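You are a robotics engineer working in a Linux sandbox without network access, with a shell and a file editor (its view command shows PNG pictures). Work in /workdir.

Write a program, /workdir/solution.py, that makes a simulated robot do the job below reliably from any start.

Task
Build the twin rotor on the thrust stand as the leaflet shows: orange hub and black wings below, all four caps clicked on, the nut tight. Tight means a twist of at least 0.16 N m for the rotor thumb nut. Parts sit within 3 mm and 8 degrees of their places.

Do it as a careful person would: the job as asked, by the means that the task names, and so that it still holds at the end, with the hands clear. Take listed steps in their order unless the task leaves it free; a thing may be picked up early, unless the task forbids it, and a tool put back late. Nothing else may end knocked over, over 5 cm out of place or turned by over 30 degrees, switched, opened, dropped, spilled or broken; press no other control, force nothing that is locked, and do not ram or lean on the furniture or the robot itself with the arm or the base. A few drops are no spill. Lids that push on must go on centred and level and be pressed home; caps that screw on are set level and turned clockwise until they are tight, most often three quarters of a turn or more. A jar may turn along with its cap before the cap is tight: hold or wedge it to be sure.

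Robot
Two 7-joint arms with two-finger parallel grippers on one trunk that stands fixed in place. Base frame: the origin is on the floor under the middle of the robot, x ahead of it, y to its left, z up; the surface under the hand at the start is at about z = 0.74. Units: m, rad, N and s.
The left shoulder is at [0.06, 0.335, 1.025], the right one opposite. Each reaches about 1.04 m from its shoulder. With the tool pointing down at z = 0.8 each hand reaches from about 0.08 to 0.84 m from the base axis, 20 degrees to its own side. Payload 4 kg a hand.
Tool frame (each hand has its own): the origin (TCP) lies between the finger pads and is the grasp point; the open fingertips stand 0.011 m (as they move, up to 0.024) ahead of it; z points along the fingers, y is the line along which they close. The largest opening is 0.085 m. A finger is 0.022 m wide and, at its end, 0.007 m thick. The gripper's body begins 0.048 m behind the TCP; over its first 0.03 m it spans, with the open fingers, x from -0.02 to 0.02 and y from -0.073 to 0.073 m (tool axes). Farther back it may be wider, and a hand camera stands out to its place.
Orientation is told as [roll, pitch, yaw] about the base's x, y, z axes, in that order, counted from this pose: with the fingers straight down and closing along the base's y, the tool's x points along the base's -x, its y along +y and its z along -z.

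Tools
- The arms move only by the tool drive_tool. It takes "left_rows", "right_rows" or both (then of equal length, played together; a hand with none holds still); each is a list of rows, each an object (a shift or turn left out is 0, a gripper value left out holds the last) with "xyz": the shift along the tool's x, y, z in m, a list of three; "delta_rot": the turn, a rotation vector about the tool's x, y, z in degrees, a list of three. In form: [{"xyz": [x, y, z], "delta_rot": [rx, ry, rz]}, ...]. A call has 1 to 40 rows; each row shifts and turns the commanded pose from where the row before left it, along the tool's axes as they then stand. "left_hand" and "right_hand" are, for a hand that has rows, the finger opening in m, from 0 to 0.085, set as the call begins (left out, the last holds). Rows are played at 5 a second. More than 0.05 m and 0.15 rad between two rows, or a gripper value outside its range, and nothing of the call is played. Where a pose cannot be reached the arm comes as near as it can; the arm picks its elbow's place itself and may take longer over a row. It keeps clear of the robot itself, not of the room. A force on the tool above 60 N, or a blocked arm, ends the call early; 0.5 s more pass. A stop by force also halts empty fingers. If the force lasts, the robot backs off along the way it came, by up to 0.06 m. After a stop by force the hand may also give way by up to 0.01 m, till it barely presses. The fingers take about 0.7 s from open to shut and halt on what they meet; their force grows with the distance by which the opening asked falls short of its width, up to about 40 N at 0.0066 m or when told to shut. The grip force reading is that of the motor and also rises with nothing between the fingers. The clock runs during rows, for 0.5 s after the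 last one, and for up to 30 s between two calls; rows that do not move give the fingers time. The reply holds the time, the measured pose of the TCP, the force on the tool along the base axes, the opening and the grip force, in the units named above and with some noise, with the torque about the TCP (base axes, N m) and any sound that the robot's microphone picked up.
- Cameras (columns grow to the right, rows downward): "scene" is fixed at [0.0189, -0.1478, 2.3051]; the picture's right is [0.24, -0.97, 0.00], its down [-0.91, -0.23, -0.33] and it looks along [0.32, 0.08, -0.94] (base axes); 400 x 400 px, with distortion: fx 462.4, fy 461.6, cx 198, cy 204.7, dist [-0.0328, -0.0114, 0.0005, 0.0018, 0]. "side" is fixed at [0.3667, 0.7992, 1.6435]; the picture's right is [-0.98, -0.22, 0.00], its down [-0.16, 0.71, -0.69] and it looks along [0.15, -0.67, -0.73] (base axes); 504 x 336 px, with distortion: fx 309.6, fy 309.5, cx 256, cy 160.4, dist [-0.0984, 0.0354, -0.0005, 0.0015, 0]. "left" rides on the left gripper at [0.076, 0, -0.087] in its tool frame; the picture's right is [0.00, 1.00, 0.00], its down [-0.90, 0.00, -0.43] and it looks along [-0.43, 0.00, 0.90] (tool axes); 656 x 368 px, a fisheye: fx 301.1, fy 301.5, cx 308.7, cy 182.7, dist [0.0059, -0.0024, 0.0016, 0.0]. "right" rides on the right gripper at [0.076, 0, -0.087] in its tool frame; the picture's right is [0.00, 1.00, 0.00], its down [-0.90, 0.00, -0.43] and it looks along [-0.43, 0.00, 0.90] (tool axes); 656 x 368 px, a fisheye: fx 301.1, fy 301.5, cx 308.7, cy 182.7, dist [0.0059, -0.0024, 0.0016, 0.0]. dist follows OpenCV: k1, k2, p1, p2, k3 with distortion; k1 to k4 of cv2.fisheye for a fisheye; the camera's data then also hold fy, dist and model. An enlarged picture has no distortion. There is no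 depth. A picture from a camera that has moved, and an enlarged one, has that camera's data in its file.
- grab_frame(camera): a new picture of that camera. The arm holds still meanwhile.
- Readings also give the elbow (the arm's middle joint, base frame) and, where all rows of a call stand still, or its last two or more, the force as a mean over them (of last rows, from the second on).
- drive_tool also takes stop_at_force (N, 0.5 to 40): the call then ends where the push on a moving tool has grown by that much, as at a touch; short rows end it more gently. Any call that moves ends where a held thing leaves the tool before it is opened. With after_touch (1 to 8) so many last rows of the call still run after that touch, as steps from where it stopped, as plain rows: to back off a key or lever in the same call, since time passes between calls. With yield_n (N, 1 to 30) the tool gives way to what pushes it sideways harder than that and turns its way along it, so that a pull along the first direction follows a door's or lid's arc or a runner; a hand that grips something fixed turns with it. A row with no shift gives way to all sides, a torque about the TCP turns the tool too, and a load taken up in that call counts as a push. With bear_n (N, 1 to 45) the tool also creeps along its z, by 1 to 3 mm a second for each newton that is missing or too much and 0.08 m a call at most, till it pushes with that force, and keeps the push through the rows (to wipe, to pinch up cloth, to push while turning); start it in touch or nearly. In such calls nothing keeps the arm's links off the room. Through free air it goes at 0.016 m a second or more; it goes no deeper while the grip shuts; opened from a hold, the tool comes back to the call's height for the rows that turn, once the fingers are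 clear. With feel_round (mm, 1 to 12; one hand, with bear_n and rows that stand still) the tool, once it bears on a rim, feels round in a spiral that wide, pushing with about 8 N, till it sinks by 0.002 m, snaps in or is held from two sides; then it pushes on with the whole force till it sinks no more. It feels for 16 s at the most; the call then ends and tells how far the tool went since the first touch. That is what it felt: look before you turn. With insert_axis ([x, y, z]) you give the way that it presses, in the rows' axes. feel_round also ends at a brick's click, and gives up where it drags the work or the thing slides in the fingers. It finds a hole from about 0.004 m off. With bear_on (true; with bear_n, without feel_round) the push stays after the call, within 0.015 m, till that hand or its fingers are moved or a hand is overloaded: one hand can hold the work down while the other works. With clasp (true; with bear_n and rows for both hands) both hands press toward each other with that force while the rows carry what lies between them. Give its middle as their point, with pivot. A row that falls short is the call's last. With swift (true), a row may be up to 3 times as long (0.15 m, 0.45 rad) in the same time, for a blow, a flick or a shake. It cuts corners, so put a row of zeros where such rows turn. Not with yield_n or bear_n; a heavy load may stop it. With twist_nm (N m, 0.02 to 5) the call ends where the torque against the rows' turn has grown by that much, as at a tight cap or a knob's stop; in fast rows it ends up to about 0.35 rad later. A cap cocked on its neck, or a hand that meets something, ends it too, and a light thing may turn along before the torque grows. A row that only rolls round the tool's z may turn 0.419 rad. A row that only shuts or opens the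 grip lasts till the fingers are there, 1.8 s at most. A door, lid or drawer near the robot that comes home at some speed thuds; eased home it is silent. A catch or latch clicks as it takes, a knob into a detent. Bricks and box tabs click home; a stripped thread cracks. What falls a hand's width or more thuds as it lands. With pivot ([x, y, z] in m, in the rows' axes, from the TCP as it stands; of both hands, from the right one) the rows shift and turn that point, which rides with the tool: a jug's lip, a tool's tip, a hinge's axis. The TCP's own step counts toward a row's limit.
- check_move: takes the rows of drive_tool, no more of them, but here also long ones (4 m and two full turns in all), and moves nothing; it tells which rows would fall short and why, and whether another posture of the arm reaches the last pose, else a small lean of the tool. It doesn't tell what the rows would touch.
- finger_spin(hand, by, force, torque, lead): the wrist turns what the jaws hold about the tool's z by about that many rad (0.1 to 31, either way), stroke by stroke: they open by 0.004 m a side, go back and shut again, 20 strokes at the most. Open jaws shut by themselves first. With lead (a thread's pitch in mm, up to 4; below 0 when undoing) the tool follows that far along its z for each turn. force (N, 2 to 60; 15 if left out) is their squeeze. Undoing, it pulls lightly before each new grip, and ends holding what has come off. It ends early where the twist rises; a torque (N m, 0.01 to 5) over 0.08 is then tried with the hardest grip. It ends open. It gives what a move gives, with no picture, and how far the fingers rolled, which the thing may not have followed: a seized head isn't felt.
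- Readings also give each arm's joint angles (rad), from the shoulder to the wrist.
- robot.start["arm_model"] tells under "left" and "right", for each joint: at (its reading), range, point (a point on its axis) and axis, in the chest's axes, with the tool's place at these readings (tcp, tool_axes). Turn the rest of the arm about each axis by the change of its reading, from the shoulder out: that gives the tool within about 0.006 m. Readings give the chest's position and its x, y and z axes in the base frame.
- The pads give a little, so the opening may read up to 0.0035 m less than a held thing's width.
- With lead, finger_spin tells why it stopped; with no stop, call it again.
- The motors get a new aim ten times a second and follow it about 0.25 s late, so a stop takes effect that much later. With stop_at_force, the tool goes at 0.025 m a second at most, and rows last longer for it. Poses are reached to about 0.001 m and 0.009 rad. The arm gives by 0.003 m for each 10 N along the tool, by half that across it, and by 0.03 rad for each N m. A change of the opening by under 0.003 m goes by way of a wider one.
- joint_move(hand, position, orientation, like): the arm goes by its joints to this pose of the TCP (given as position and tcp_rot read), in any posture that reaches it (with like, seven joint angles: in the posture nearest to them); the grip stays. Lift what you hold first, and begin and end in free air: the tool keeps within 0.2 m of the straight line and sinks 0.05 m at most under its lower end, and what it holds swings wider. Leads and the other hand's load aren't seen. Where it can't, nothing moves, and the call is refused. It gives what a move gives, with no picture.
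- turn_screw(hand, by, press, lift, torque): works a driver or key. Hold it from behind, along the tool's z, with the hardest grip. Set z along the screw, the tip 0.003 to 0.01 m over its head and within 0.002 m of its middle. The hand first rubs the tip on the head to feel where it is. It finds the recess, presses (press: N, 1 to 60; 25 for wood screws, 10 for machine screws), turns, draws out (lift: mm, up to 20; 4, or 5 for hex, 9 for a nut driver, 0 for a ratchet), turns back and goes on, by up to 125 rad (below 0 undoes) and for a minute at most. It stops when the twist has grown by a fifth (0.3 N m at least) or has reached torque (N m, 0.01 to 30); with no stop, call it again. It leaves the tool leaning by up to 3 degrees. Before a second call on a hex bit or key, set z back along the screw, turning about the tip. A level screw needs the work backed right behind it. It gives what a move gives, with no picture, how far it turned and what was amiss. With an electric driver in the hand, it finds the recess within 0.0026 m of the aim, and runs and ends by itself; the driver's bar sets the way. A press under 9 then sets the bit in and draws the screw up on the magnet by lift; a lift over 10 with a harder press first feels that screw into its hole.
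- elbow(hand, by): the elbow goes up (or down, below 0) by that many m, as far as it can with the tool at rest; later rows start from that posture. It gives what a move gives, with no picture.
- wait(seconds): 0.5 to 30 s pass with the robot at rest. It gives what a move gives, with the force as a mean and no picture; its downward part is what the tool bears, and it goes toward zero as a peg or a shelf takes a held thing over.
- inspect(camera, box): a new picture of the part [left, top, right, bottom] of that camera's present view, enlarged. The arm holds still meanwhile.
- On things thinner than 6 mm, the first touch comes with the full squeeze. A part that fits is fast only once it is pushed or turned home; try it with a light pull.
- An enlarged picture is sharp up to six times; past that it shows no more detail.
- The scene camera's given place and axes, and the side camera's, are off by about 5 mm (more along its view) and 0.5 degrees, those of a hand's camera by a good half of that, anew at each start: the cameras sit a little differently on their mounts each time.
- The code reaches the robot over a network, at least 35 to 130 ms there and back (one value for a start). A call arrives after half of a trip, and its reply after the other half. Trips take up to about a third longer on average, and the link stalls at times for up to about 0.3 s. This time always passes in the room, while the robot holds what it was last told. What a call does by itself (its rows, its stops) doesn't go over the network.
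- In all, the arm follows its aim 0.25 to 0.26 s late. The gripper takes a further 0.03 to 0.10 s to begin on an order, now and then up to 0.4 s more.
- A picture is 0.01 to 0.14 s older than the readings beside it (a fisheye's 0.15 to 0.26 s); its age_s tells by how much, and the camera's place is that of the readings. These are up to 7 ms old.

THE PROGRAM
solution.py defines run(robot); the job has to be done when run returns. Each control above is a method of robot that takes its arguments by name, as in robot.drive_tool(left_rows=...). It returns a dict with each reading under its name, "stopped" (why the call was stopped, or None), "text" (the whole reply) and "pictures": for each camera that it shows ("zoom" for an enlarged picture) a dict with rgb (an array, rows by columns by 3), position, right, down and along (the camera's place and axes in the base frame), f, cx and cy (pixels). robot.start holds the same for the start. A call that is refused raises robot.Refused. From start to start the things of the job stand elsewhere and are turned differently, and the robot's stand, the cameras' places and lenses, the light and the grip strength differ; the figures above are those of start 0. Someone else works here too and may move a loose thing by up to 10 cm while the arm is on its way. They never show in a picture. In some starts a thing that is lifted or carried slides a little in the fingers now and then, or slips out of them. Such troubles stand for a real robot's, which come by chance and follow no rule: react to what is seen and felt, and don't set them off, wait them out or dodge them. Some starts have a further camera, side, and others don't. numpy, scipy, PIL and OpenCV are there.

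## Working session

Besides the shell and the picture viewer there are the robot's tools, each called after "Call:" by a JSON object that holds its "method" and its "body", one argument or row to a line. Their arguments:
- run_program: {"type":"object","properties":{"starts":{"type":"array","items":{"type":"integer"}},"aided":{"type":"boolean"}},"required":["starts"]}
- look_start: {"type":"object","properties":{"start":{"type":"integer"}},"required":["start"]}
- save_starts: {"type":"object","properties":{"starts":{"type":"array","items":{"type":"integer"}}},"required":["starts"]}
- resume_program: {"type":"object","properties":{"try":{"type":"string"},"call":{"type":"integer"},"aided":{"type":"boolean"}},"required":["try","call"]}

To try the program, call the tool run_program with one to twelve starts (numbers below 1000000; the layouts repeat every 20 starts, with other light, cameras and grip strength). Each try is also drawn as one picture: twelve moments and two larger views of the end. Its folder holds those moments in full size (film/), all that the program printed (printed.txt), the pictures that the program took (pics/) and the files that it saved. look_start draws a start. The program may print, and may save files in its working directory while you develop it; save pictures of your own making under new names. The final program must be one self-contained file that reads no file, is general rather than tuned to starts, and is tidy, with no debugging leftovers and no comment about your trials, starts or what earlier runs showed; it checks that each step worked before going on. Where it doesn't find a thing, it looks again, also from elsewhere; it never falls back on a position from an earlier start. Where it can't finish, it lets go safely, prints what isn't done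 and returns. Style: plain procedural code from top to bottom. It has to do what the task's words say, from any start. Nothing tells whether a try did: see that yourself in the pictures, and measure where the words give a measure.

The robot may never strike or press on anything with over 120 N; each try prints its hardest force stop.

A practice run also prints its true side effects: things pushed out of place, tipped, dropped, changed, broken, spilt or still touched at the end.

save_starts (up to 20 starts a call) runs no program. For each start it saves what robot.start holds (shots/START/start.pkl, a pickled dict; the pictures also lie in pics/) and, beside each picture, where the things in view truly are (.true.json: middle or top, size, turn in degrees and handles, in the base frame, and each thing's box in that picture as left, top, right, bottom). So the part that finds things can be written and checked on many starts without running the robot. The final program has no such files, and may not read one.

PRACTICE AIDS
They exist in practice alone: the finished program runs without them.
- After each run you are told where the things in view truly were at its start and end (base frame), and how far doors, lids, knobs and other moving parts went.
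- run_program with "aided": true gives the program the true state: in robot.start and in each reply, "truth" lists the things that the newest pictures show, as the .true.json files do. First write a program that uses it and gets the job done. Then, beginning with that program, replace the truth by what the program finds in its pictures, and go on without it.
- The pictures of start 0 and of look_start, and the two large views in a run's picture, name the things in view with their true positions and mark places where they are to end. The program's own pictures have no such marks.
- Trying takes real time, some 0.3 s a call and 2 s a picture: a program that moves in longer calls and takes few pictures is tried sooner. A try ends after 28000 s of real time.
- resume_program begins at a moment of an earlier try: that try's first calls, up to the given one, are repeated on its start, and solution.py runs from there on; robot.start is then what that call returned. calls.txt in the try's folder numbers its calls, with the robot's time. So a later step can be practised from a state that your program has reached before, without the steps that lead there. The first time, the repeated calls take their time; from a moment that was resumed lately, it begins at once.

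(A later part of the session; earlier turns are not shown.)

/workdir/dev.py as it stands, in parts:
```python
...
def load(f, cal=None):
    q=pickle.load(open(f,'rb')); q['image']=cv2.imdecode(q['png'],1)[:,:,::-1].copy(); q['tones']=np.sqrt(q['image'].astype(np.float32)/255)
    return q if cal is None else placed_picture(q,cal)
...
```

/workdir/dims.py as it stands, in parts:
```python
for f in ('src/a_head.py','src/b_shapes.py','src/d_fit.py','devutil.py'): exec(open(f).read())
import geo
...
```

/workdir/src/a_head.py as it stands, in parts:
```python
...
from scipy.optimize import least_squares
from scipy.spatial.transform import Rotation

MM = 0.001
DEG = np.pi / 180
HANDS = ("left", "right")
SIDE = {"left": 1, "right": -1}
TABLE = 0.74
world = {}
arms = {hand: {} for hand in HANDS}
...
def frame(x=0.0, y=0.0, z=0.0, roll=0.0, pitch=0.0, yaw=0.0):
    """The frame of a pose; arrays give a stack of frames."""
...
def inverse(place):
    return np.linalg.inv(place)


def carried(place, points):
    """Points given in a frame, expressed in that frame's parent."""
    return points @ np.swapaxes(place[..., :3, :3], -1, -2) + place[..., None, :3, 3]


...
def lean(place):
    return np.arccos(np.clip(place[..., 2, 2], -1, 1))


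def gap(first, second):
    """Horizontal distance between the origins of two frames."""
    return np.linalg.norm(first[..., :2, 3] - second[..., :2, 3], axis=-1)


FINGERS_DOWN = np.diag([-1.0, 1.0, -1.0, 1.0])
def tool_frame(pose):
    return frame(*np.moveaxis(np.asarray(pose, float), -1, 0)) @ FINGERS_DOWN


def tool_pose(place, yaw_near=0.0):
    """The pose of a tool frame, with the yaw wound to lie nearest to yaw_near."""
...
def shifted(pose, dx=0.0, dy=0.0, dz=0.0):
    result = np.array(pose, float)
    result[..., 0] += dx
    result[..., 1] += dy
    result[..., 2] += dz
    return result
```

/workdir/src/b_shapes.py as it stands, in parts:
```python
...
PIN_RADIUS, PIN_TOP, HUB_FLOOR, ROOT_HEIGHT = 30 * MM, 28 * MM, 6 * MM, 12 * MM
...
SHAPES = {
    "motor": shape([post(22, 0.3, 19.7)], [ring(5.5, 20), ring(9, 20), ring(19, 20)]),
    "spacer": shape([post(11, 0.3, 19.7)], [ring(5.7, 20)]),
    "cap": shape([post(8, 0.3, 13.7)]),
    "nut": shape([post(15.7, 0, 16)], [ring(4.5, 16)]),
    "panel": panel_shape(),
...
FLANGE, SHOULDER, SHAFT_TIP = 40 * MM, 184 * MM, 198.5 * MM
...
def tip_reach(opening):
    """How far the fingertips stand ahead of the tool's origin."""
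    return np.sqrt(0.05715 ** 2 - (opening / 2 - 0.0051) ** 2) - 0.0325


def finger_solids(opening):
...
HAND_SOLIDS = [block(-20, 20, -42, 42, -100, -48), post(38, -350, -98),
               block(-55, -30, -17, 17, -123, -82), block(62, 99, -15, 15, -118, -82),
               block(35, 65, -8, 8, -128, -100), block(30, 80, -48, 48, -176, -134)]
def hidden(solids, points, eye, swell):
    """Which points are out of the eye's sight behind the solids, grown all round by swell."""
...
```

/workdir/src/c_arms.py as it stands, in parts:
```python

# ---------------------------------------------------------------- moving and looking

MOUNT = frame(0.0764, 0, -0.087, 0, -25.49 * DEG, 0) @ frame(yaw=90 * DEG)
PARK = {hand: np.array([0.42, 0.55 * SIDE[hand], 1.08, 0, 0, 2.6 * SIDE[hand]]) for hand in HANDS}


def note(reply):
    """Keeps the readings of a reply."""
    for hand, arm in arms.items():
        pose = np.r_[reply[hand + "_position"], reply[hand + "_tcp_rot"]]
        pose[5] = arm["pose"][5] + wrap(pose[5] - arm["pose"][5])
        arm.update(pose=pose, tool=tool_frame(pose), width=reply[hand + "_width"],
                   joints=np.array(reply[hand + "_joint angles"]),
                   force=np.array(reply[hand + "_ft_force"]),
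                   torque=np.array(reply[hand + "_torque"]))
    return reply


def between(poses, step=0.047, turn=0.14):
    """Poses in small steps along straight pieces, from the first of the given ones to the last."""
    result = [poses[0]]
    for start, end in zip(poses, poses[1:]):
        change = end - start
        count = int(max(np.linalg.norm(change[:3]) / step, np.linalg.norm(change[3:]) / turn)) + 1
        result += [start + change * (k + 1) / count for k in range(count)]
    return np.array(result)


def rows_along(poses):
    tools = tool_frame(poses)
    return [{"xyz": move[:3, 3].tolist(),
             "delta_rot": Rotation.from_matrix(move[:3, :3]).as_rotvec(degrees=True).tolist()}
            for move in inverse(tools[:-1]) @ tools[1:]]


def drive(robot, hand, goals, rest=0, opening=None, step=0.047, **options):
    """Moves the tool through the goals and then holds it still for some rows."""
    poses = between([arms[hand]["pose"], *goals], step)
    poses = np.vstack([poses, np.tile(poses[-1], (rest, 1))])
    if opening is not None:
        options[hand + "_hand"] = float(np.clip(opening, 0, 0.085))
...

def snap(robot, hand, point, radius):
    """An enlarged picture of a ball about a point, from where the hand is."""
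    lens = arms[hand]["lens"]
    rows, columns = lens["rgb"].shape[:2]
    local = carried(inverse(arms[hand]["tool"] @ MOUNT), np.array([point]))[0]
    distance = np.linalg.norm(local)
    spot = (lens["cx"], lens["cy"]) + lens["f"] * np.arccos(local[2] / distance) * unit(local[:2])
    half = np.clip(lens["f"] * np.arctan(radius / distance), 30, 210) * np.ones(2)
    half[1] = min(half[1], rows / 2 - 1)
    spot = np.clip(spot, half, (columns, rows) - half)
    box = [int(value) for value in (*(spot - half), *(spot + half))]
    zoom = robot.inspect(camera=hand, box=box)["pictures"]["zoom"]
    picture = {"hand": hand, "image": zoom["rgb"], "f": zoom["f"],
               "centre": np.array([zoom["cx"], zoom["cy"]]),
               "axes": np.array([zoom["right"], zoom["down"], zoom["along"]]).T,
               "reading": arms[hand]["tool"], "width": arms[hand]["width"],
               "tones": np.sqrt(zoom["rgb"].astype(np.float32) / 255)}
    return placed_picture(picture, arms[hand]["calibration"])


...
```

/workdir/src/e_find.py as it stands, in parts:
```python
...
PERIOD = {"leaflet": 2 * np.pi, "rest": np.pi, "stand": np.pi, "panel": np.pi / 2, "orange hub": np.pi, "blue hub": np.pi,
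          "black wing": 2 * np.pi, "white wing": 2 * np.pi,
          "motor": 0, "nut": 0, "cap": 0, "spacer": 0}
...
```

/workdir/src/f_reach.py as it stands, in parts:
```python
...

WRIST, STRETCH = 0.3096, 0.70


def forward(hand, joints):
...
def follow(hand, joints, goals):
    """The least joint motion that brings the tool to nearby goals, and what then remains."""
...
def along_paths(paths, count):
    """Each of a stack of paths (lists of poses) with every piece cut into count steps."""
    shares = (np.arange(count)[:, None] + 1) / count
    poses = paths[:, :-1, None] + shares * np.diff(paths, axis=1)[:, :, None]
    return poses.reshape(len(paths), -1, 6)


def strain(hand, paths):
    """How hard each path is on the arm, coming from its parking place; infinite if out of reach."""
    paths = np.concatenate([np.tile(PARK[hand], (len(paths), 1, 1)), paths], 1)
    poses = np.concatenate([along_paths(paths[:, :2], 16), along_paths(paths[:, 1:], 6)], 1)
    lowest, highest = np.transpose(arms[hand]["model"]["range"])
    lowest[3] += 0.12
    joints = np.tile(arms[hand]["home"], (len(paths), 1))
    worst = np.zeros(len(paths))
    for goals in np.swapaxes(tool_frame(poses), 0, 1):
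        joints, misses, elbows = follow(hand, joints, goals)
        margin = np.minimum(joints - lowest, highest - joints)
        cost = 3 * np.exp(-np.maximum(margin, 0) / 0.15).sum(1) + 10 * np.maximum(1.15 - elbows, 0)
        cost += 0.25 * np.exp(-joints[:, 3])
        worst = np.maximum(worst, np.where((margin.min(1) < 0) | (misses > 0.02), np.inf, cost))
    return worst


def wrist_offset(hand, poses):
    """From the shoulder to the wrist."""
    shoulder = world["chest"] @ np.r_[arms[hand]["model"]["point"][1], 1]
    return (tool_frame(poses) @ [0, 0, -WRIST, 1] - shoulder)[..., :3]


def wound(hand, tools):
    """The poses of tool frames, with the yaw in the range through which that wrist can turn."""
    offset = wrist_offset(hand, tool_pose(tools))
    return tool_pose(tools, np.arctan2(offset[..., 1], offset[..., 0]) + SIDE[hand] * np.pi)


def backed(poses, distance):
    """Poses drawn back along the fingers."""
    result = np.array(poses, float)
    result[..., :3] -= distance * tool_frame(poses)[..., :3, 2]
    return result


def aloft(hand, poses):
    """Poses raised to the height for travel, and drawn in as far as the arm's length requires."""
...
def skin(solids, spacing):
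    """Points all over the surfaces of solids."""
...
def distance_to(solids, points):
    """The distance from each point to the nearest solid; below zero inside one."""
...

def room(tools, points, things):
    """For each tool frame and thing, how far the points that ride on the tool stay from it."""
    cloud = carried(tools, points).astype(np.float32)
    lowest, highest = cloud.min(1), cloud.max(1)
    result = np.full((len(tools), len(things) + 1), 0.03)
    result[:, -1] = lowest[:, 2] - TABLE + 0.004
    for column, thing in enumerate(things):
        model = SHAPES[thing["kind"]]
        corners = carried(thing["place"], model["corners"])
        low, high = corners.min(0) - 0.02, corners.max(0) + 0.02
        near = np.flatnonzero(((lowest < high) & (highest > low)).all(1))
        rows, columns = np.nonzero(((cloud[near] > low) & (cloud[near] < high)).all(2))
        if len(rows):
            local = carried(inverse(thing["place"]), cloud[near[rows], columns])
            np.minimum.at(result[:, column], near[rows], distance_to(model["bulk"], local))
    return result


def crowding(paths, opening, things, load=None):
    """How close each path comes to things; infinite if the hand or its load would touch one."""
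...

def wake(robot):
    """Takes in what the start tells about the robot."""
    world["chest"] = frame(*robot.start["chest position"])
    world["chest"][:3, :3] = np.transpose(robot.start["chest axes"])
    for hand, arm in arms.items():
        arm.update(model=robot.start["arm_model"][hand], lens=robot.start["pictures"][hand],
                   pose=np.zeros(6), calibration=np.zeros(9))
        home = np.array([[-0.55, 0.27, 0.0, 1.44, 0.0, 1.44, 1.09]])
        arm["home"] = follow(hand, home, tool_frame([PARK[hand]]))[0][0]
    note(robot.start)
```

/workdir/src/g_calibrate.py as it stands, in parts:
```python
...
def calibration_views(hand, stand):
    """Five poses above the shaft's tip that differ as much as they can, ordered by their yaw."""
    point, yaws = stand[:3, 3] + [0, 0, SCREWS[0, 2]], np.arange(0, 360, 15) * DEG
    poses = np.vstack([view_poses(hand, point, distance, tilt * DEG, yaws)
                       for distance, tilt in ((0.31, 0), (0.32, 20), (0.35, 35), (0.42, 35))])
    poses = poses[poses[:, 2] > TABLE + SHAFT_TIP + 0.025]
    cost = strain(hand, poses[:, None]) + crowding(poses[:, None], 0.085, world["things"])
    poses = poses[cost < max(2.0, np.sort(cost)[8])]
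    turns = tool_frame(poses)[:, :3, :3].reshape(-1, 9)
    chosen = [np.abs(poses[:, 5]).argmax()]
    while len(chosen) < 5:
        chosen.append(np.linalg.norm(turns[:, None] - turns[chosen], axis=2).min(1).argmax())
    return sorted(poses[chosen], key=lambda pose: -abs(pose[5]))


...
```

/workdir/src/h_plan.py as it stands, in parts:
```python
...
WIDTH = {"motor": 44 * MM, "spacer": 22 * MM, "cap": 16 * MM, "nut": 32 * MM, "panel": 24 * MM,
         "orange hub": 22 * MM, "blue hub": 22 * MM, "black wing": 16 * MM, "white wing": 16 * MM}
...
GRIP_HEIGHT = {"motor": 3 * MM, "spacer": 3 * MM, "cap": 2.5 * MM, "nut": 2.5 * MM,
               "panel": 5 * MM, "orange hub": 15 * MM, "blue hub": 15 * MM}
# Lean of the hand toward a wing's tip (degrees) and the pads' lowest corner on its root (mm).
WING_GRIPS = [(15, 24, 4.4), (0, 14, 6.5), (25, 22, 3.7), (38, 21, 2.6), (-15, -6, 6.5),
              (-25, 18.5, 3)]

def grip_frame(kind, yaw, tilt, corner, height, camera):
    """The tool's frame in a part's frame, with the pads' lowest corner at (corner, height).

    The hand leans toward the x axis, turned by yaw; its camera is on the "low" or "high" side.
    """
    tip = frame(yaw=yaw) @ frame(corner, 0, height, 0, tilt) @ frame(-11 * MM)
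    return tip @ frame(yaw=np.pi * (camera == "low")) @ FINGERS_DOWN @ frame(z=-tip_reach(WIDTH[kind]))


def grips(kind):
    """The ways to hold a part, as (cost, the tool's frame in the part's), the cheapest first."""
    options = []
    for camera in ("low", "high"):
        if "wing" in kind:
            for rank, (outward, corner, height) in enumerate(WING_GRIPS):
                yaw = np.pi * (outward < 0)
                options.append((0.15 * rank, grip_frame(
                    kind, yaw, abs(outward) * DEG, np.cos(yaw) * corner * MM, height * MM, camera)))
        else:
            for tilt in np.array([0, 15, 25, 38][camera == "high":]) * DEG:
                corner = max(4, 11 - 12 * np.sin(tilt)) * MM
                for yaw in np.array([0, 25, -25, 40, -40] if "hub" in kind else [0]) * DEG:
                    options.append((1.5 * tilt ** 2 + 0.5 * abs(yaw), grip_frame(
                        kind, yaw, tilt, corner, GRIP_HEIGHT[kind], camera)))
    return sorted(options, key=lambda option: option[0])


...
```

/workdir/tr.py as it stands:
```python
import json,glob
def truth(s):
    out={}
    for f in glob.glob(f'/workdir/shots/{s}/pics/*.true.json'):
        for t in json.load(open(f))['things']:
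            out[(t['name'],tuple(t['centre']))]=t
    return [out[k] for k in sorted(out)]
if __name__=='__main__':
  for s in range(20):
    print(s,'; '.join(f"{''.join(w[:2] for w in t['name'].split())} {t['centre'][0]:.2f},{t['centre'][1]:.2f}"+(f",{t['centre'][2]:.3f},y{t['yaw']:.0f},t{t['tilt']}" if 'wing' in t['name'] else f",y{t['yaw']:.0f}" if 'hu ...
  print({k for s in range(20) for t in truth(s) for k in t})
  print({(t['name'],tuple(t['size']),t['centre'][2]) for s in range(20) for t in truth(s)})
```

```bash
cd /workdir && python -c "
import pickle,numpy as np
np.set_printoptions(precision=1,suppress=True,linewidth=200)
o=pickle.load(open('runs/014_start0/servo.pkl','rb'))
last=None
for tag in ['first','up6','dn6','up6r','dn6f','far','back','open','slow']:
    E=np.array([e for g,t,e,s in o if g==tag])*1000
    print(tag, 'mean',E.mean(0),'std',E.std(0)); 
    if tag in('dn6','dn6f','back','slow'): print(E[:,:3].T)
"
```

```text
first mean [ 0.7  0.6 -0.2  1.  -2.  -1. ] std [0. 0. 0. 0. 0. 0.]
up6 mean [-0.4 -1.4 -2.1  0.1  0.  -0.3] std [0.7 1.  1.1 0.3 0.  0.9]
dn6 mean [-0.5 -1.7 -2.2  1.  -1.7 -1. ] std [0.7 1.  1.2 0.  0.7 0. ]
[[ 0.3  0.1  0.5  0.2  0.4  0.1 -0.6 -1.2 -0.5 -0.8 -0.6 -1.6 -1.4 -1.7 -1.3]
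 [-0.2  0.  -1.2 -0.9 -1.  -1.8 -1.2 -2.4 -1.7 -1.8 -2.  -2.3 -3.1 -3.2 -3.3]
 [-0.6 -0.1 -1.2 -1.4 -1.8 -1.2 -1.6 -1.8 -2.8 -2.8 -3.3 -3.5 -3.6 -3.4 -4.4]]
up6r mean [-1.4 -3.7 -3.6  1.   0.  -1. ] std [0.3 0.6 0.5 0.  0.  0. ]
dn6f mean [-1.3 -3.8 -3.4  1.  -2.  -1. ] std [0.3 0.7 0.7 0.  0.  0. ]
[[-0.9 -1.4 -0.9 -1.3 -1.3 -1.4 -1.5 -1.6 -1.9 -1.2]
 [-2.8 -2.5 -3.8 -3.2 -4.8 -4.  -3.8 -4.5 -4.2 -4.4]
 [-4.8 -3.8 -4.3 -3.8 -3.  -2.7 -3.5 -3.1 -3.  -2.4]]
far mean [-1.6 -4.3 -2.7 -1.4 -0.8  0.8] std [0.6 0.6 0.4 2.4 1.7 2. ]
back mean [-1.7 -4.  -2.2 -0.8  0.7  1.2] std [0.6 1.3 1.1 1.5 2.2 1.9]
[[-1.3 -2.2 -2.4 -1.9 -1.  -1.9 -1.6 -1.6 -1.  -1.6 -2.  -1.5 -1.2 -2.3 -2.2 -2.6 -2.5 -2.2 -0.9 -0.2]
 [-4.6 -3.5 -5.1 -3.7 -4.6 -5.2 -5.  -4.5 -3.9 -4.9 -4.  -6.  -4.4 -4.8 -4.2 -3.9 -3.3 -0.9 -2.2 -0.5]
 [-1.  -3.3 -2.  -1.9 -1.7 -2.4 -3.1 -3.3 -2.4 -2.6 -3.4 -3.5 -3.2 -3.4 -2.4 -1.9 -0.9  0.4 -1.  -0.1]]
open mean [-2.1 -2.8 -1.2 -2.   2.   1. ] std [0.6 1.2 0.9 0.  0.  0. ]
slow mean [-1.  -2.7 -1.2 -2.   2.   1. ] std [0.4 1.  0.7 0.  0.  0. ]
[[-1.6 -1.2 -0.6 -1.1 -0.4]
 [-3.7 -4.  -2.4 -2.1 -1.3]
 [-2.5 -0.8 -1.4 -0.6 -0.9]]
```

```bash
cd /workdir && cat > chk.py <<'EOF'
exec(open('dev.py').read())
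o=pickle.load(open('runs/014_start0/servo.pkl','rb'))
d=pickle.load(open('shots/0/start.pkl','rb'))
for dx,dr in ((9,9),(4,9),(4,2),(4,1),(4,0)):
    aim=[tool_frame(np.r_[d['left_position'],d['left_tcp_rot']])]; cmd=[aim[0].copy()]; res=[]
    def go(tag,goal,rows=1,rest=0,**kw):
        a=tool_pose(aim[0],goal[5]); poses=a+np.linspace(0,1,rows+1)[:,None]*(goal-a)
        for r in rows_along(poses):
            M=np.eye(4); M[:3,3]=np.round(r['xyz'],dx); M[:3,:3]=Rotation.from_rotvec(np.round(r['delta_rot'],dr),degrees=True).as_matrix()
            cmd[0]=cmd[0]@M
        aim[0]=tool_frame(goal)
        res.append(goal+o[len(res)][2]-tool_pose(cmd[0],goal[5]))
    P = np.array([0.5, 0.2, 1.0, 0, -0.26, 1.2])
    go("first", P, 10, 3)
    for k in range(15):
        go("up6", shifted(P, dz=.006)); go("dn6", P, 6)
    for k in range(10):
        go("up6r", shifted(P, dz=.006), 1, 3); go("dn6f", P, 4, stop_at_force=10)
    rng = np.random.default_rng(0)
    for k in range(15):
        Q = P + rng.uniform(-1, 1, 6) * [.08, .08, .08, 0, .3, .6]
        go("far", Q, 8, 0); go("back", P, 8, 3)
    for k in range(5):
        go("open", P, 1, 2); go("slow", shifted(P, dz=-.05), 20, 0); go("back", P, 2, 3)
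    R=np.array(res)*1000
    print(dx,dr,'mean',R.mean(0).round(2),'std',R.std(0).round(2),'last30',R[-45:].mean(0).round(2),R[-45:].std(0).round(2))
EOF
python chk.py
```

```text
9 9 mean [-1.18 -3.04 -2.41 -0.19 -0.28  0.05] std [0.82 1.52 1.16 1.6  1.73 1.53] last30 [-1.62 -3.8  -2.14 -1.24  0.46  1.01] [0.66 1.23 1.04 1.78 2.05 1.69]
4 9 mean [ 0.08  0.21  0.05 -0.19 -0.28  0.05] std [0.5  0.53 0.52 1.6  1.73 1.53] last30 [ 0.03  0.18  0.07 -1.24  0.46  1.01] [0.61 0.64 0.64 1.78 2.05 1.69]
4 2 mean [ 0.07  0.19  0.04  0.05 -0.04 -0.42] std [0.5  0.53 0.52 1.61 1.74 1.52] last30 [ 0.02  0.17  0.05 -1.02  0.66  0.54] [0.61 0.64 0.64 1.79 2.09 1.68]
4 1 mean [-0.01  0.2  -0.05  0.84  1.63 -0.5 ] std [0.5  0.53 0.53 1.84 2.49 1.8 ] last30 [-0.06  0.25 -0.07 -0.11  2.63  0.44] [0.61 0.65 0.66 2.31 3.2  2.21]
4 0 mean [  4.21   2.24   2.88 -49.97 -72.75 -24.03] std [ 1.81  1.44  1.22 17.54 17.89 16.97] last30 [  3.71   2.52   2.92 -52.9  -71.98 -20.58] [ 2.52  2.02  1.72 25.3  26.09 24.32]
```

```bash
cd /workdir && mkdir -p old && cp -r src old/src1 && python - <<'EOF'
import re
p='src/c_arms.py'; s=open(p).read()
tail=s[s.index('def snap('):]
head='''

# ---------------------------------------------------------------- moving and looking

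MOUNT = frame(0.0764, 0, -0.087, 0, -25.49 * DEG, 0) @ frame(yaw=90 * DEG)


class Setback(Exception):
    """Something went otherwise than planned: the hand has to draw back and look again."""


def note(reply):
    """Keeps the readings of a reply."""
    for hand, arm in arms.items():
        arm.update(tool=tool_frame(np.r_[reply[hand + "_position"], reply[hand + "_tcp_rot"]]),
                   width=reply[hand + "_width"], force=np.array(reply[hand + "_ft_force"]),
                   joints=np.array(reply[hand + "_joint angles"]))
    return reply


def measured_pose(hand):
    return tool_pose(arms[hand]["tool"], arms[hand]["aim"][5])


def between(poses, step=0.047, turn=0.14):
    """Poses in small steps along straight pieces, from the first of the given ones to the last."""
    result = [poses[0]]
    for start, end in zip(poses, poses[1:]):
        change = end - start
        count = int(max(np.linalg.norm(change[:3]) / step, np.linalg.norm(change[3:]) / turn)) + 1
        result += [start + change * (k + 1) / count for k in range(count)]
    return np.array(result)


def apart(poses, tool):
    """How far poses are from a tool frame; a turn counts as it moves a point 0.14 m away."""
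    return np.linalg.norm((tool_frame(poses) - tool) * [0.1, 0.1, 0.1, 1], axis=(-1, -2))


def rows_along(start, poses):
    """Rows from a pose through others, rounded as the robot rounds them, and where they end."""
    rows, aim = [], tool_frame(start)
    for tool in tool_frame(poses):
        move = inverse(aim) @ tool
        shift = move[:3, 3].round(4)
        turn = Rotation.from_matrix(move[:3, :3]).as_rotvec(degrees=True).round(2)
        rows.append({"xyz": shift.tolist(), "delta_rot": turn.tolist()})
        move[:3, 3], move[:3, :3] = shift, Rotation.from_rotvec(turn, degrees=True).as_matrix()
        aim = aim @ move
    return rows, tool_pose(aim, poses[-1][5])


def drive(robot, hand, goals, rest=0, opening=None, step=0.047, **options):
    """Moves the tool through the goals and then holds it still for some rows.

    Rows count from the commanded pose, which is kept as the arm's aim.
    """
    arm = arms[hand]
    poses = between([arm["aim"], *goals], step)
    poses = np.vstack([poses, np.tile(poses[-1], (rest, 1))])
    if opening is not None:
        options[hand + "_hand"] = float(np.clip(opening, 0, 0.085))
    for first in range(0, len(poses) - 1, 40):
        piece = poses[first:first + 41]
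        rows, end = rows_along(arm["aim"], piece[1:])
        reply = note(robot.drive_tool(**{hand + "_rows": rows}, **options))
        arm["aim"] = end
        if reply["stopped"]:
            passed = between(piece, 0.3 * MM)
            arm["aim"] = passed[apart(passed, arm["tool"]).argmin()]
            if "stop_at_force" not in options:
                arm["aim"] = measured_pose(hand)
            break
    return reply


def travel(robot, hand, goals, **options):
    """A move that has to arrive."""
    reply = drive(robot, hand, goals, **options)
    if reply["stopped"]:
        raise Setback(reply["stopped"].split(";")[0])
    if apart(arms[hand]["aim"], arms[hand]["tool"]) > 0.015:
        arms[hand]["aim"] = measured_pose(hand)
        raise Setback("the arm fell short")


'''
tail=tail.replace('''    lens = arms[hand]["lens"]
''','''    arms[hand]["aim"] += 0.2 * (measured_pose(hand) - arms[hand]["aim"])
    lens = arms[hand]["lens"]
''').replace('"""An enlarged picture of a ball about a point, from where the hand is."""','''"""An enlarged picture of a ball about a point, from where the hand rests.

    At rest the readings scatter about the commanded pose, so they also correct the aim a little.
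    """''')
open(p,'w').write(head+tail)

p='src/f_reach.py'; s=open(p).read()
s=s.replace('''WRIST, STRETCH = 0.3096, 0.70
''','''WRIST, STRETCH = 0.3096, 0.70
PARK = {hand: np.array([0.42, 0.55 * SIDE[hand], 1.08, 0, 0, 2.6 * SIDE[hand]]) for hand in HANDS}
''')
s=s.replace('''    paths = np.concatenate([np.tile(PARK[hand], (len(paths), 1, 1)), paths], 1)
    poses = np.concatenate([along_paths(paths[:, :2], 16), along_paths(paths[:, 1:], 6)], 1)
''','''    poses = along_paths(np.concatenate([np.tile(PARK[hand], (len(paths), 1, 1)), paths], 1), 6)
''')
s=s.replace('''def backed(poses, distance):''','''def ready(hand, poses):
    """The upright poses in front of the robot in which a hand turns to face its next poses."""
    result = np.zeros_like(poses) + [0.48, 0.25 * SIDE[hand], 1.07, 0, 0, 0]
    result[..., 5] = SIDE[hand] * np.clip(SIDE[hand] * poses[..., 5], 0.25, 5.65)
    return result


def backed(poses, distance):''')
a=s.index('def room('); b=s.index('def wake(')
s=s[:a]+'''def crowding(places, points, things, margin=0.0):
    """How close points that ride along paths of frames come to things; infinite at a touch."""
    cloud = carried(places.reshape(-1, 4, 4).astype(np.float32), points.astype(np.float32))
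    lowest, highest = cloud.min(1), cloud.max(1)
    room = np.full((len(things) + 1, len(cloud)), 0.03)
    room[-1] = lowest[:, 2] - TABLE + 0.004
    for thing, nearest in zip(things, room):
        model = SHAPES[thing["kind"]]
        corners = carried(thing["place"], model["corners"])
        low, high = corners.min(0) - 0.016, corners.max(0) + 0.016
        near = np.flatnonzero(((lowest < high) & (highest > low)).all(1))
        rows, columns = np.nonzero(((cloud[near] > low) & (cloud[near] < high)).all(2))
        if len(rows):
            local = carried(inverse(thing["place"]), cloud[near[rows], columns])
            np.minimum.at(nearest, near[rows], distance_to(model["bulk"], local))
    free = room.reshape(len(room), len(places), -1).min(2) - margin
    return np.where(free > 0.0004, np.exp(-np.abs(free) / 0.003), np.inf).sum(0)


def hand_crowding(tools, opening, things, slack=0.0):
    """The crowding of a hand, whose fingertips may come closer to things than the rest of it."""
    fingers = finger_solids(opening)
    tips, links = fingers[0:2] + fingers[4:6], fingers[2:4] + fingers[6:8]
    return (crowding(tools, skin(tips, 0.006), things, -slack)
            + crowding(tools, skin(links + HAND_SOLIDS, 0.013), things, 0.004 - slack))


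def in_reach(robot, hand, path):
    """Whether the robot itself says that a hand can follow a path from where it is."""
    start = arms[hand]["aim"]
    rows, _ = rows_along(start, between([start, *path], 0.2, 0.5)[1:])
    return "fall short" not in robot.check_move(**{hand + "_rows": rows})["text"]


def set_out(robot, hand, path, **options):
    """Follows a path as far as its viewpoint, and keeps all of it as the way back."""
    arms[hand]["way"] = np.vstack([between([arms[hand]["aim"], *path[:3]]),
                                   between(path[2:], 0.012)[1:]])
    arms[hand]["way"] = arms[hand]["way"][apart(arms[hand]["way"], tool_frame(path[0])).argmin():]
    travel(robot, hand, path[:3], rest=3, **options)


def withdraw(robot, hand):
    """Takes a hand back the way it came."""
    way = arms[hand]["way"]
    passed = way[:apart(way, arms[hand]["tool"]).argmin()] if len(way) else way
    if len(passed):
        travel(robot, hand, passed[::-1])
    arms[hand]["way"] = []


def park(robot, hand):
    """Takes a hand out of the way, and its arm back into its usual posture."""
    arm = arms[hand]
    withdraw(robot, hand)
    drive(robot, hand, [PARK[hand]])
    if np.abs(arm["joints"] - arm["home"]).max() > 0.45 or apart(PARK[hand], arm["tool"]) > 0.01:
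        note(robot.joint_move(hand=hand, position=PARK[hand][:3].tolist(),
                              orientation=PARK[hand][3:].tolist(), like=arm["home"].tolist()))
        arm["aim"] = tool_pose(arm["tool"], PARK[hand][5])


def wake(robot):
    """Takes in what the start tells about the robot."""
    note(robot.start)
    world.update(chest=frame(*robot.start["chest position"]), things=[], doubts=[])
    world["chest"][:3, :3] = np.transpose(robot.start["chest axes"])
    for hand, arm in arms.items():
        arm.update(model=robot.start["arm_model"][hand], lens=robot.start["pictures"][hand],
                   aim=tool_pose(arm["tool"]), calibration=np.zeros(9), way=[], load=None)
        home = np.array([[-0.55, 0.27, 0.0, 1.44, 0.0, 1.44, 1.09]])
        arm["home"] = follow(hand, home, tool_frame([PARK[hand]]))[0][0]
'''
open(p,'w').write(s)

p='src/g_calibrate.py'; s=open(p).read()
s=s.replace('''    cost = strain(hand, poses[:, None]) + crowding(poses[:, None], 0.085, world["things"])
''','''    cost = (strain(hand, np.stack([ready(hand, poses), poses], 1))
            + hand_crowding(tool_frame(poses)[:, None], 0.085, world["things"]))
''')
open(p,'w').write(s)
EOF
grep -n "home" src/f_reach.py; python - <<'EOF'
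exec(open('/workdir/dev.py').read())
d=pickle.load(open('/workdir/shots/0/start.pkl','rb'))
class R: start=d
wake(R)
for h in HANDS: print(arms[h]['home'], follow(h,arms[h]['home'][None],tool_frame([PARK[h]])))
EOF
grep -h "joint_move" -A18 runs/012_start19/replies.txt | grep -v "^left\|^right\|^chest" | head -20
```

```text
53:    joints = np.tile(arms[hand]["home"], (len(paths), 1))
187:    if np.abs(arm["joints"] - arm["home"]).max() > 0.45 or apart(PARK[hand], arm["tool"]) > 0.01:
189:                              orientation=PARK[hand][3:].tolist(), like=arm["home"].tolist()))
201:        home = np.array([[-0.55, 0.27, 0.0, 1.44, 0.0, 1.44, 1.09]])
202:        arm["home"] = follow(hand, home, tool_frame([PARK[hand]]))[0][0]
[-0.551  0.265  0.     1.438 -0.     1.439  1.093] (array([[-0.551,  0.265,  0.   ,  1.438, -0.   ,  1.439,  1.093]]), array([0.]), array([1.431]))
[-0.552  0.265  0.     1.437 -0.     1.439  1.094] (array([[-0.552,  0.265,  0.   ,  1.437, -0.   ,  1.439,  1.094]]), array([0.]), array([1.431]))
2 joint_move {'hand': 'left', 'position': [0.42, 0.55, 1.08], 'orientation': [0.0, 0.0, 2.6], 'like': [-0.5514195023102378, 0.26532913306663497, 5.8338484041845786e-05, 1.4372315752867202, -3.308009411550616e-05, 1.439120436387991, 1.0934815899803638]}
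t: 7.1
--
4 joint_move {'hand': 'right', 'position': [0.42, -0.55, 1.08], 'orientation': [0.0, 0.0, -2.6], 'like': [-0.5519097699019841, 0.2647322916555644, 0.00036491114901588713, 1.4378236656270167, -0.00015164965670733997, 1.4390002936402824, 1.0934393947357695]}
t: 14.2
--
38 joint_move {'hand': 'left', 'position': [0.42, 0.55, 1.08], 'orientation': [0.0, 0.0, 2.6], 'like': [-0.5514195023102378, 0.26532913306663497, 5.8338484041845786e-05, 1.4372315752867202, -3.308009411550616e-05, 1.439120436387991, 1.0934815899803638]}
t: 80.4
--
50 joint_move {'hand': 'right', 'position': [0.42, -0.55, 1.08], 'orientation': [0.0, 0.0, -2.6], 'like': [-0.5519097699019841, 0.2647322916555644, 0.00036491114901588713, 1.4378236656270167, -0.00015164965670733997, 1.4390002936402824, 1.0934393947357695]}
t: 108.8
--
350 joint_move {'hand': 'right', 'position': [0.42, -0.55, 1.08], 'orientation': [0.0, 0.0, -2.6], 'like': [-0.5519097699019841, 0.2647322916555644, 0.00036491114901588713, 1.4378236656270167, -0.00015164965670733997, 1.4390002936402824, 1.0934393947357695]}
t: 633.9
```

```bash
cd /workdir && python - <<'EOF'
p='src/f_reach.py'; s=open(p).read()
a=s.index('    arms[hand]["way"] = np.vstack([between([arms'); b=s.index('    travel(robot, hand, path[:3], rest=3')
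s=s[:a]+'''    arms[hand]["way"] = np.vstack([between(path[:3]), between(path[2:], 0.012)[1:]])
'''+s[b:]
open(p,'w').write(s)

p='src/h_plan.py'; s=open(p).read()
head=s[:s.index('def grips(kind):')]
head=head.replace('''    return tip @ frame(yaw=np.pi * (camera == "low")) @ FINGERS_DOWN @ frame(z=-tip_reach(WIDTH[kind]))
''','''    turn = frame(yaw=np.pi * (camera == "low")) @ FINGERS_DOWN
    return tip @ turn @ frame(z=-tip_reach(WIDTH[kind]))
''')
body='''def grips(kind, upright):
    """The ways to hold a part: what each costs, and the tool's frames in the part's."""
    options = []
    for camera in ("low", "high"):
        if "wing" in kind:
            for cost, outward, corner, height in WING_GRIPS:
                yaw = np.pi * (outward < 0)
                options.append((cost, grip_frame(kind, yaw, abs(outward) * DEG,
                                                 np.cos(yaw) * corner * MM, height * MM, camera)))
        else:
            tilts = [0] if upright else [0, 15, 25, 38, 50]
            for tilt in np.array(tilts[camera == "high":]) * DEG:
                corner = max(4, 11 - 12 * np.sin(tilt)) * MM
                for yaw in np.array([0, 25, -25, 40, -40] if "hub" in kind else [0]) * DEG:
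                    options.append((1.5 * tilt ** 2 + 0.5 * abs(yaw), grip_frame(
                        kind, yaw, tilt, corner, GRIP_HEIGHT[kind], camera)))
    return tuple(np.array(column) for column in zip(*options))


def likenesses(kind):
    """The turns about a part's bore that leave it looking the same."""
    return frame(yaw=np.arange(0, 2 * np.pi - 0.01, PERIOD[kind] or 15 * DEG))


def paths_through(hand, viewpoints, above, poses):
    """A path has five poses: ready, aloft, a viewpoint, plumb above its end, and the end."""
    return np.stack([ready(hand, poses), aloft(hand, viewpoints), viewpoints, above, poses], 1)


def pick_paths(hand, tools):
    """Paths to parts, with a viewpoint that is drawn back along the fingers."""
    poses = wound(hand, tools)
    above = shifted(poses, dz=0.012)
    return paths_through(hand, backed(above, 0.055), above, poses)


def place_paths(hand, tools, goal):
    """Paths to seats; over a pin the viewpoint is to one side, so that the hub shows."""
    poses = wound(hand, tools)
    above = shifted(poses, dz=goal["rim"] + 0.008)
    across = tools[:, :2, 1]
    outward = (across * (poses[:, :2] - world["stand"][:2, 3])).sum(1, keepdims=True) > -0.005
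    aside = np.where(outward, 1, -1) * across * 0.025 * ("hub" in goal["base"])
    return paths_through(hand, shifted(above, *aside.T), above, shifted(poses, dz=0.002))


def path_costs(hand, paths, kind, held, opening, things, part=None, slack=0.0):
    """What it takes to follow each path with open fingers, and all but its end with a part held."""
    tools = tool_frame(along_paths(paths, 4))
    others = [thing for thing in things if thing is not part]
    load = skin(SHAPES[kind]["bulk"], 0.008)
    cost = np.where(np.linalg.norm(wrist_offset(hand, paths[:, -1]), axis=1) < 0.78, 0.0, np.inf)
    for test in (lambda able: 2 * hand_crowding(tools[able, -1:], opening, things, slack),
                 lambda able: strain(hand, paths[able]),
                 lambda able: hand_crowding(tools[able], opening, things, slack),
                 lambda able: crowding(tools[able, :-4] @ held[able, None], load, others, -slack)):
        able = np.isfinite(cost)
        if able.any():
            cost[able] += test(able)
    return cost


def blindness(paths, part, things):
    """The share of a part that the camera would not see from the viewpoint of each path."""
    points = SHAPES[part["kind"]]["points"]
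    points = carried(part["place"], points[::len(points) // 20])
    eyes = np.repeat((tool_frame(paths[:, 2]) @ MOUNT)[:, :3, 3], len(points), 0)
    points = np.tile(points, (len(paths), 1))
    unseen = np.zeros(len(points), bool)
    for thing in things:
        if thing.get("mounted"):
            back = inverse(thing["place"])
            unseen |= hidden(SHAPES[thing["kind"]]["bulk"], carried(back, points),
                             carried(back, eyes), 0)
    return unseen.reshape(len(paths), -1).mean(1)


def plans(parts, goal, things):
    """Ways to bring one of some parts of a kind to a goal, the easiest first.

    Parts near the stand are preferred, since the growing rotor makes them harder to reach.
    """
    kind, found = goal["kind"], []
    efforts, holds = grips(kind, goal["upright"])
    turns = likenesses(kind)
    tools = (turns @ holds[:, None]).reshape(-1, 4, 4)
    held = np.repeat(inverse(holds), len(turns), 0)
    for hand in HANDS:
        within = [part for part in parts if SIDE[hand] * part["place"][1, 3] > -0.28]
        if not within or SIDE[hand] * goal["seat"][1, 3] < -0.28:
            continue
        brings = place_paths(hand, goal["seat"] @ tools, goal)
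        placing = path_costs(hand, brings, kind, held, WIDTH[kind] + 0.008, things)
        useful = np.repeat(np.isfinite(placing).reshape(len(holds), -1).any(1), len(turns))
        for part in within if useful.any() else []:
            fetches = pick_paths(hand, part["place"] @ tools)
            picking = np.full(len(tools), np.inf)
            for opening, extra in ((WIDTH[kind] + 0.012, 0.0), (WIDTH[kind] + 0.006, 1.0)):
                if np.isinf(picking).all():
                    picking[useful] = extra + path_costs(hand, fetches[useful], kind, held[useful],
                                                         opening, things, part)
                    spread = opening
            picking += 5 * blindness(fetches, part, things)
            picking += 4 * min(gap(part["place"], world["stand"]), 0.3)
            for grip, effort in enumerate(efforts):
                own = np.arange(len(turns)) + grip * len(turns)
                swing = np.abs(fetches[own, None, -1, 5] - brings[own, -1, 5])
                total = effort + picking[own, None] + placing[own] + 0.1 * swing
                first, second = np.unravel_index(total.argmin(), total.shape)
                if np.isfinite(total.min()):
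                    found.append({"cost": total.min(), "hand": hand, "grip": grip, "part": part,
                                  "goal": goal, "opening": spread, "hold": holds[grip],
                                  "picked": turns[first], "fetch": fetches[own[first]],
                                  "placed": turns[second], "bring": brings[own[second]]})
    return sorted(found, key=lambda plan: plan["cost"])


# ---------------------------------------------------------------- the leaflet's steps

def rotor(hub, wing):
    return [(kind, hub, frame(yaw=end) @ frame(PIN_RADIUS, 0, height))
            for kind, height in ((wing, HUB_FLOOR), ("cap", HUB_FLOOR + ROOT_HEIGHT))
            for end in (0, np.pi)]


# Each step: the part, what it goes on, and its seat in the frame of that.
STEPS = [("motor", "stand", frame(z=FLANGE)),
         ("orange hub", "stand", frame(z=60 * MM, yaw=np.pi / 2)),
         *rotor("orange hub", "black wing"),
         ("spacer", "stand", frame(z=94 * MM)),
         ("motor", "stand", frame(z=114 * MM)),
         ("blue hub", "stand", frame(z=134 * MM)),
         *rotor("blue hub", "white wing"),
         ("panel", "stand", frame(z=168 * MM)),
         ("nut", "stand", frame(z=SHOULDER))]


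def named(kind, things):
    return next(thing for thing in things if thing["kind"] == kind)


def loose(kind, things):
    return [thing for thing in things if thing["kind"] == kind and not thing.get("mounted")]


def without(part, things):
    return [thing for thing in things if thing is not part]


def step_goal(index, things):
    """Where the part of a step goes; rim is the height of the shaft's or pin's tip over that."""
    kind, base, local = STEPS[index]
    return {"kind": kind, "base": base, "local": local, "upright": kind == "nut",
            "seat": named(base, things)["place"] @ local,
            "rim": (SHAFT_TIP if base == "stand" else PIN_TOP) - local[2, 3]}


def table_goal(kind, seat):
    return {"kind": kind, "base": "table", "upright": False, "seat": seat, "rim": 0.03}


def finished_rotor():
    things = [{"kind": "stand", "place": world["stand"]}]
    for index, (kind, _, _) in enumerate(STEPS):
        things.append({"kind": kind, "place": step_goal(index, things)["seat"]})
    return things


def free_seats(part):
    """Places on the table that are clear of all things and of the finished rotor, the best first."""
    kind = part["kind"]
    taken = np.vstack([carried(thing["place"], skin(SHAPES[thing["kind"]]["bulk"], 0.02))[:, :2]
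                       for thing in without(part, world["things"]) + finished_rotor()])
    yaws = np.arange(0, PERIOD[kind] or 0.1, 45 * DEG)
    xs, ys, yaws = (values.ravel() for values in np.meshgrid(
        np.arange(0.25, 0.8, 0.02), np.arange(-0.55, 0.55, 0.02), yaws))
    seats = frame(xs, ys, TABLE, yaw=yaws)
    outlines = carried(seats, skin(SHAPES[kind]["bulk"], 0.04))[..., :2]
    clearance = KDTree(taken).query(outlines, distance_upper_bound=0.09)[0].min(1).clip(0, 0.09)
    worth = clearance - 0.15 * np.hypot(xs - 0.45, np.abs(ys) - 0.2)
    worth[(clearance < 0.03) | (world["table"].find_simplex(outlines) < 0).any(1)] = -np.inf
    chosen = []
    while np.isfinite(worth.max()) and len(chosen) < 24:
        best = worth.argmax()
        chosen.append(seats[best])
        worth[(gap(seats, seats[best]) < 0.12) & (yaws == yaws[best])] = -np.inf
    return chosen


def plans_aside(part, goal=None, later=()):
    """Ways to put a part elsewhere on the table, from where it has a way to its goal later on."""
    for seat in free_seats(part):
        options = plans([part], table_goal(part["kind"], seat), world["things"])
        moved = dict(part, place=seat)
        if options and (goal is None or easy(plans([moved], goal, without(part, later) + [moved]))):
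            return options
    return []


def easy(options):
    return bool(options) and options[0]["cost"] < 7


def awkward_parts(first):
    """Rehearses the steps from one on; lists each hard part with its goal and the things by then."""
    things, found = world["things"], []
    for index in range(first, len(STEPS)):
        goal = step_goal(index, things)
        parts = loose(goal["kind"], things)
        options = plans(parts, goal, things)
        part = options[0]["part"] if options else next(iter(parts), None)
        if part and not easy(options):
            found.append((part, goal, things))
        things = without(part, things) + [{"kind": goal["kind"], "place": goal["seat"],
                                           "mounted": True}]
    return found


def next_plans(index):
    """Ways to do a step, or to set aside a part that is hard to reach or that a wing would shut in."""
    things = world["things"]
    goal = step_goal(index, things)
    parts = loose(goal["kind"], things)
    first_wing = "wing" in goal["kind"] and "hub" in STEPS[index - 1][0]
    for part, its_goal, later in awkward_parts(index) if first_wing else []:
        if aside := plans_aside(part, its_goal, later):
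            return aside
    options = plans(parts, goal, things)
    for part in [] if easy(options) else parts:
        if aside := plans_aside(part, goal, things):
            return aside
    neighbours = [thing for thing in things if thing["kind"] in WIDTH and not thing.get("mounted")
                  and any(0 < gap(thing["place"], part["place"]) < 0.16 for part in parts)]
    for neighbour in [] if options else neighbours:
        if plans(parts, goal, without(neighbour, things)) and (aside := plans_aside(neighbour)):
            return aside
    return options
'''
head=head.replace('''# Lean of the hand toward a wing's tip (degrees) and the pads' lowest corner on its root (mm).
WING_GRIPS = [(15, 24, 4.4), (0, 14, 6.5), (25, 22, 3.7), (38, 21, 2.6), (-15, -6, 6.5),
              (-25, 18.5, 3)]''','''# Cost, lean of the hand toward a wing's tip (degrees), and the pads' lowest corner on its root (mm).
WING_GRIPS = [(0, 15, 24, 4.4), (0.1, 25, 22, 3.7), (0.4, 38, 21, 2.6), (0.6, 0, 14, 6.5),
              (0.9, -25, 18.5, 3), (1.5, -15, -6, 6.5)]''')
open(p,'w').write(head+body)

p='src/a_head.py'; s=open(p).read()
s=s.replace('from scipy.spatial.transform','from scipy.spatial import Delaunay, KDTree\nfrom scipy.spatial.transform')
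open(p,'w').write(s)
EOF
cat > k.py <<'EOF'
exec(open('dev.py').read())
class R: start=pickle.load(open('shots/0/start.pkl','rb'))
wake(R)
def desc(pl):
    G=pl['hold']; t=lean(G@FINGERS_DOWN)/DEG*(1 if G[2,0]<=1e-6 else -1)
    return '%s%+.0f(%.1f)'%(pl['hand'][0],t,pl['cost'])
def use_world(things):
    world['things']=things; world['stand']=things[0]['place']; things[0]['mounted']=True
    world['table']=Delaunay(np.vstack([carried(t['place'],SHAPES[t['kind']]['corners'])[:,:2] for t in things if t['kind']!='wall']))
EOF
cat > off.py <<'EOF'
exec(open('k.py').read())
W=pickle.load(open('worlds.pkl','rb'))
ims=[]
for s in map(int,sys.argv[1:]):
    use_world(W[s])
    out=[]; t0=time.time()
    for i in range(len(STEPS)):
      for _ in range(6):
        pl=next_plans(i); kind=STEPS[i][0]
        if not pl:
            out.append(kind+':NONE'); g=step_goal(i,world['things']); part=loose(kind,world['things'])[0]
            part.update(place=g['seat'],mounted=True); break
        p=pl[0]; g=p['goal']; k=g['kind']; k=k[:1]+k.split()[-1][:2]
        old=p['part']['place'][:2,3]-world['stand'][:2,3]
        p['part']['place']=g['seat']
        if g['base']=='table':
            out.append('[ASIDE %s %s %s>%s]'%(k,desc(p),(old*100).round().astype(int),((g['seat'][:2,3]-world['stand'][:2,3])*100).round().astype(int)))
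        else:
            out.append(k+':'+desc(p)); p['part']['mounted']=True; break
    print(s,world['stand'][:2,3],'%.0fs'%(time.time()-t0),' '.join(out),flush=True)
EOF
mv src/i_work.py old/i_work_1.py; (OMP_NUM_THREADS=1 timeout 550 python off.py 0 1 4 > o1.txt 2>&1 &) ; OMP_NUM_THREADS=1 timeout 550 python off.py 6 7 8; sleep 5; cat o1.txt
```

```text
6 [ 0.557 -0.026] 152s mmo:l+38(2.6) ohu:r-38(2.8) [ASIDE wwi r-15(1.5) [  6 -11]>[-17  30]] [ASIDE nnu l+0(1.7) [-17   0]>[-21 -10]] bwi:l+15(4.8) bwi:l+15(5.8) cca:l+25(2.6) cca:r+25(2.7) ssp:l-38(2.8) mmo:l+38(2.8) bhu:r-15(2.9) wwi:r+0(5.0) wwi:r-15(3.9) cca:r+0(2.8) cca:l+0(2.6) ppa:r-25(3.4) nnu:l+0(2.1)
7 [0.456 0.018] 136s mmo:l+38(2.5) ohu:r-38(3.1) [ASIDE nnu r-15(1.9) [18  6]>[-13  25]] bwi:l+15(4.3) black wing:NONE cca:l-25(2.6) cca:r+25(2.6) ssp:r+38(3.1) mmo:r+38(3.0) bhu:r-15(2.6) wwi:l-15(3.9) wwi:r-15(4.1) cca:l+0(2.5) cca:l-15(2.6) ppa:r-38(3.6) nnu:r+0(2.4)
8 [ 0.608 -0.08 ] 126s mmo:l+38(2.6) ohu:l-38(3.3) [ASIDE bwi r-15(1.9) [ 9 16]>[-12 -19]] [ASIDE ssp r+0(2.4) [7 2]>[-16   9]] [ASIDE nnu l-25(2.1) [17  6]>[ 4 45]] bwi:l+15(3.7) bwi:r+15(3.6) cca:l-25(2.6) cca:r-38(2.9) ssp:r-38(2.9) mmo:l-38(2.4) bhu:r+0(4.3) wwi:r+0(5.4) wwi:r-15(4.0) cca:r-15(3.0) cca:r+0(2.9) ppa:r-25(3.3) nnu:l+0(5.1)
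0 [0.555 0.019] 186s mmo:l+38(2.4) ohu:r-38(2.8) [ASIDE wwi r+15(4.7) [ 21 -22]>[ -8 -17]] [ASIDE ppa r-25(2.8) [20 -2]>[ 22 -23]] [ASIDE nnu l-15(1.7) [9 1]>[10 25]] bwi:l+15(3.8) bwi:l+15(5.6) cca:l-25(2.5) cca:r+25(2.7) ssp:l-38(2.8) mmo:l-38(2.4) bhu:r-15(2.6) wwi:r+0(5.1) wwi:r-15(3.9) cca:l+0(3.1) cca:l-15(2.8) ppa:r-15(3.1) nnu:l+0(2.2)
1 [0.456 0.021] 62s mmo:r+38(3.0) ohu:r-38(3.0) bwi:l+15(4.0) bwi:l+15(4.1) cca:l-25(2.7) cca:r+25(3.3) ssp:l-50(4.5) mmo:l+38(2.9) bhu:r+0(2.5) wwi:r+15(4.9) wwi:l+0(5.0) cca:l+15(4.2) cca:l-50(5.2) ppa:r-15(2.8) nnu:l+0(1.7)
4 [ 0.601 -0.03 ] 90s mmo:r+38(2.4) ohu:l-38(4.6) bwi:l+15(4.3) bwi:r-25(4.1) cca:l+25(3.1) cca:r+25(3.1) ssp:r+38(3.1) mmo:l-38(2.2) bhu:r-15(2.5) wwi:r+0(5.2) wwi:r+15(4.1) cca:r-15(3.5) cca:l-15(3.0) panel:NONE nnu:r+0(2.5)
```

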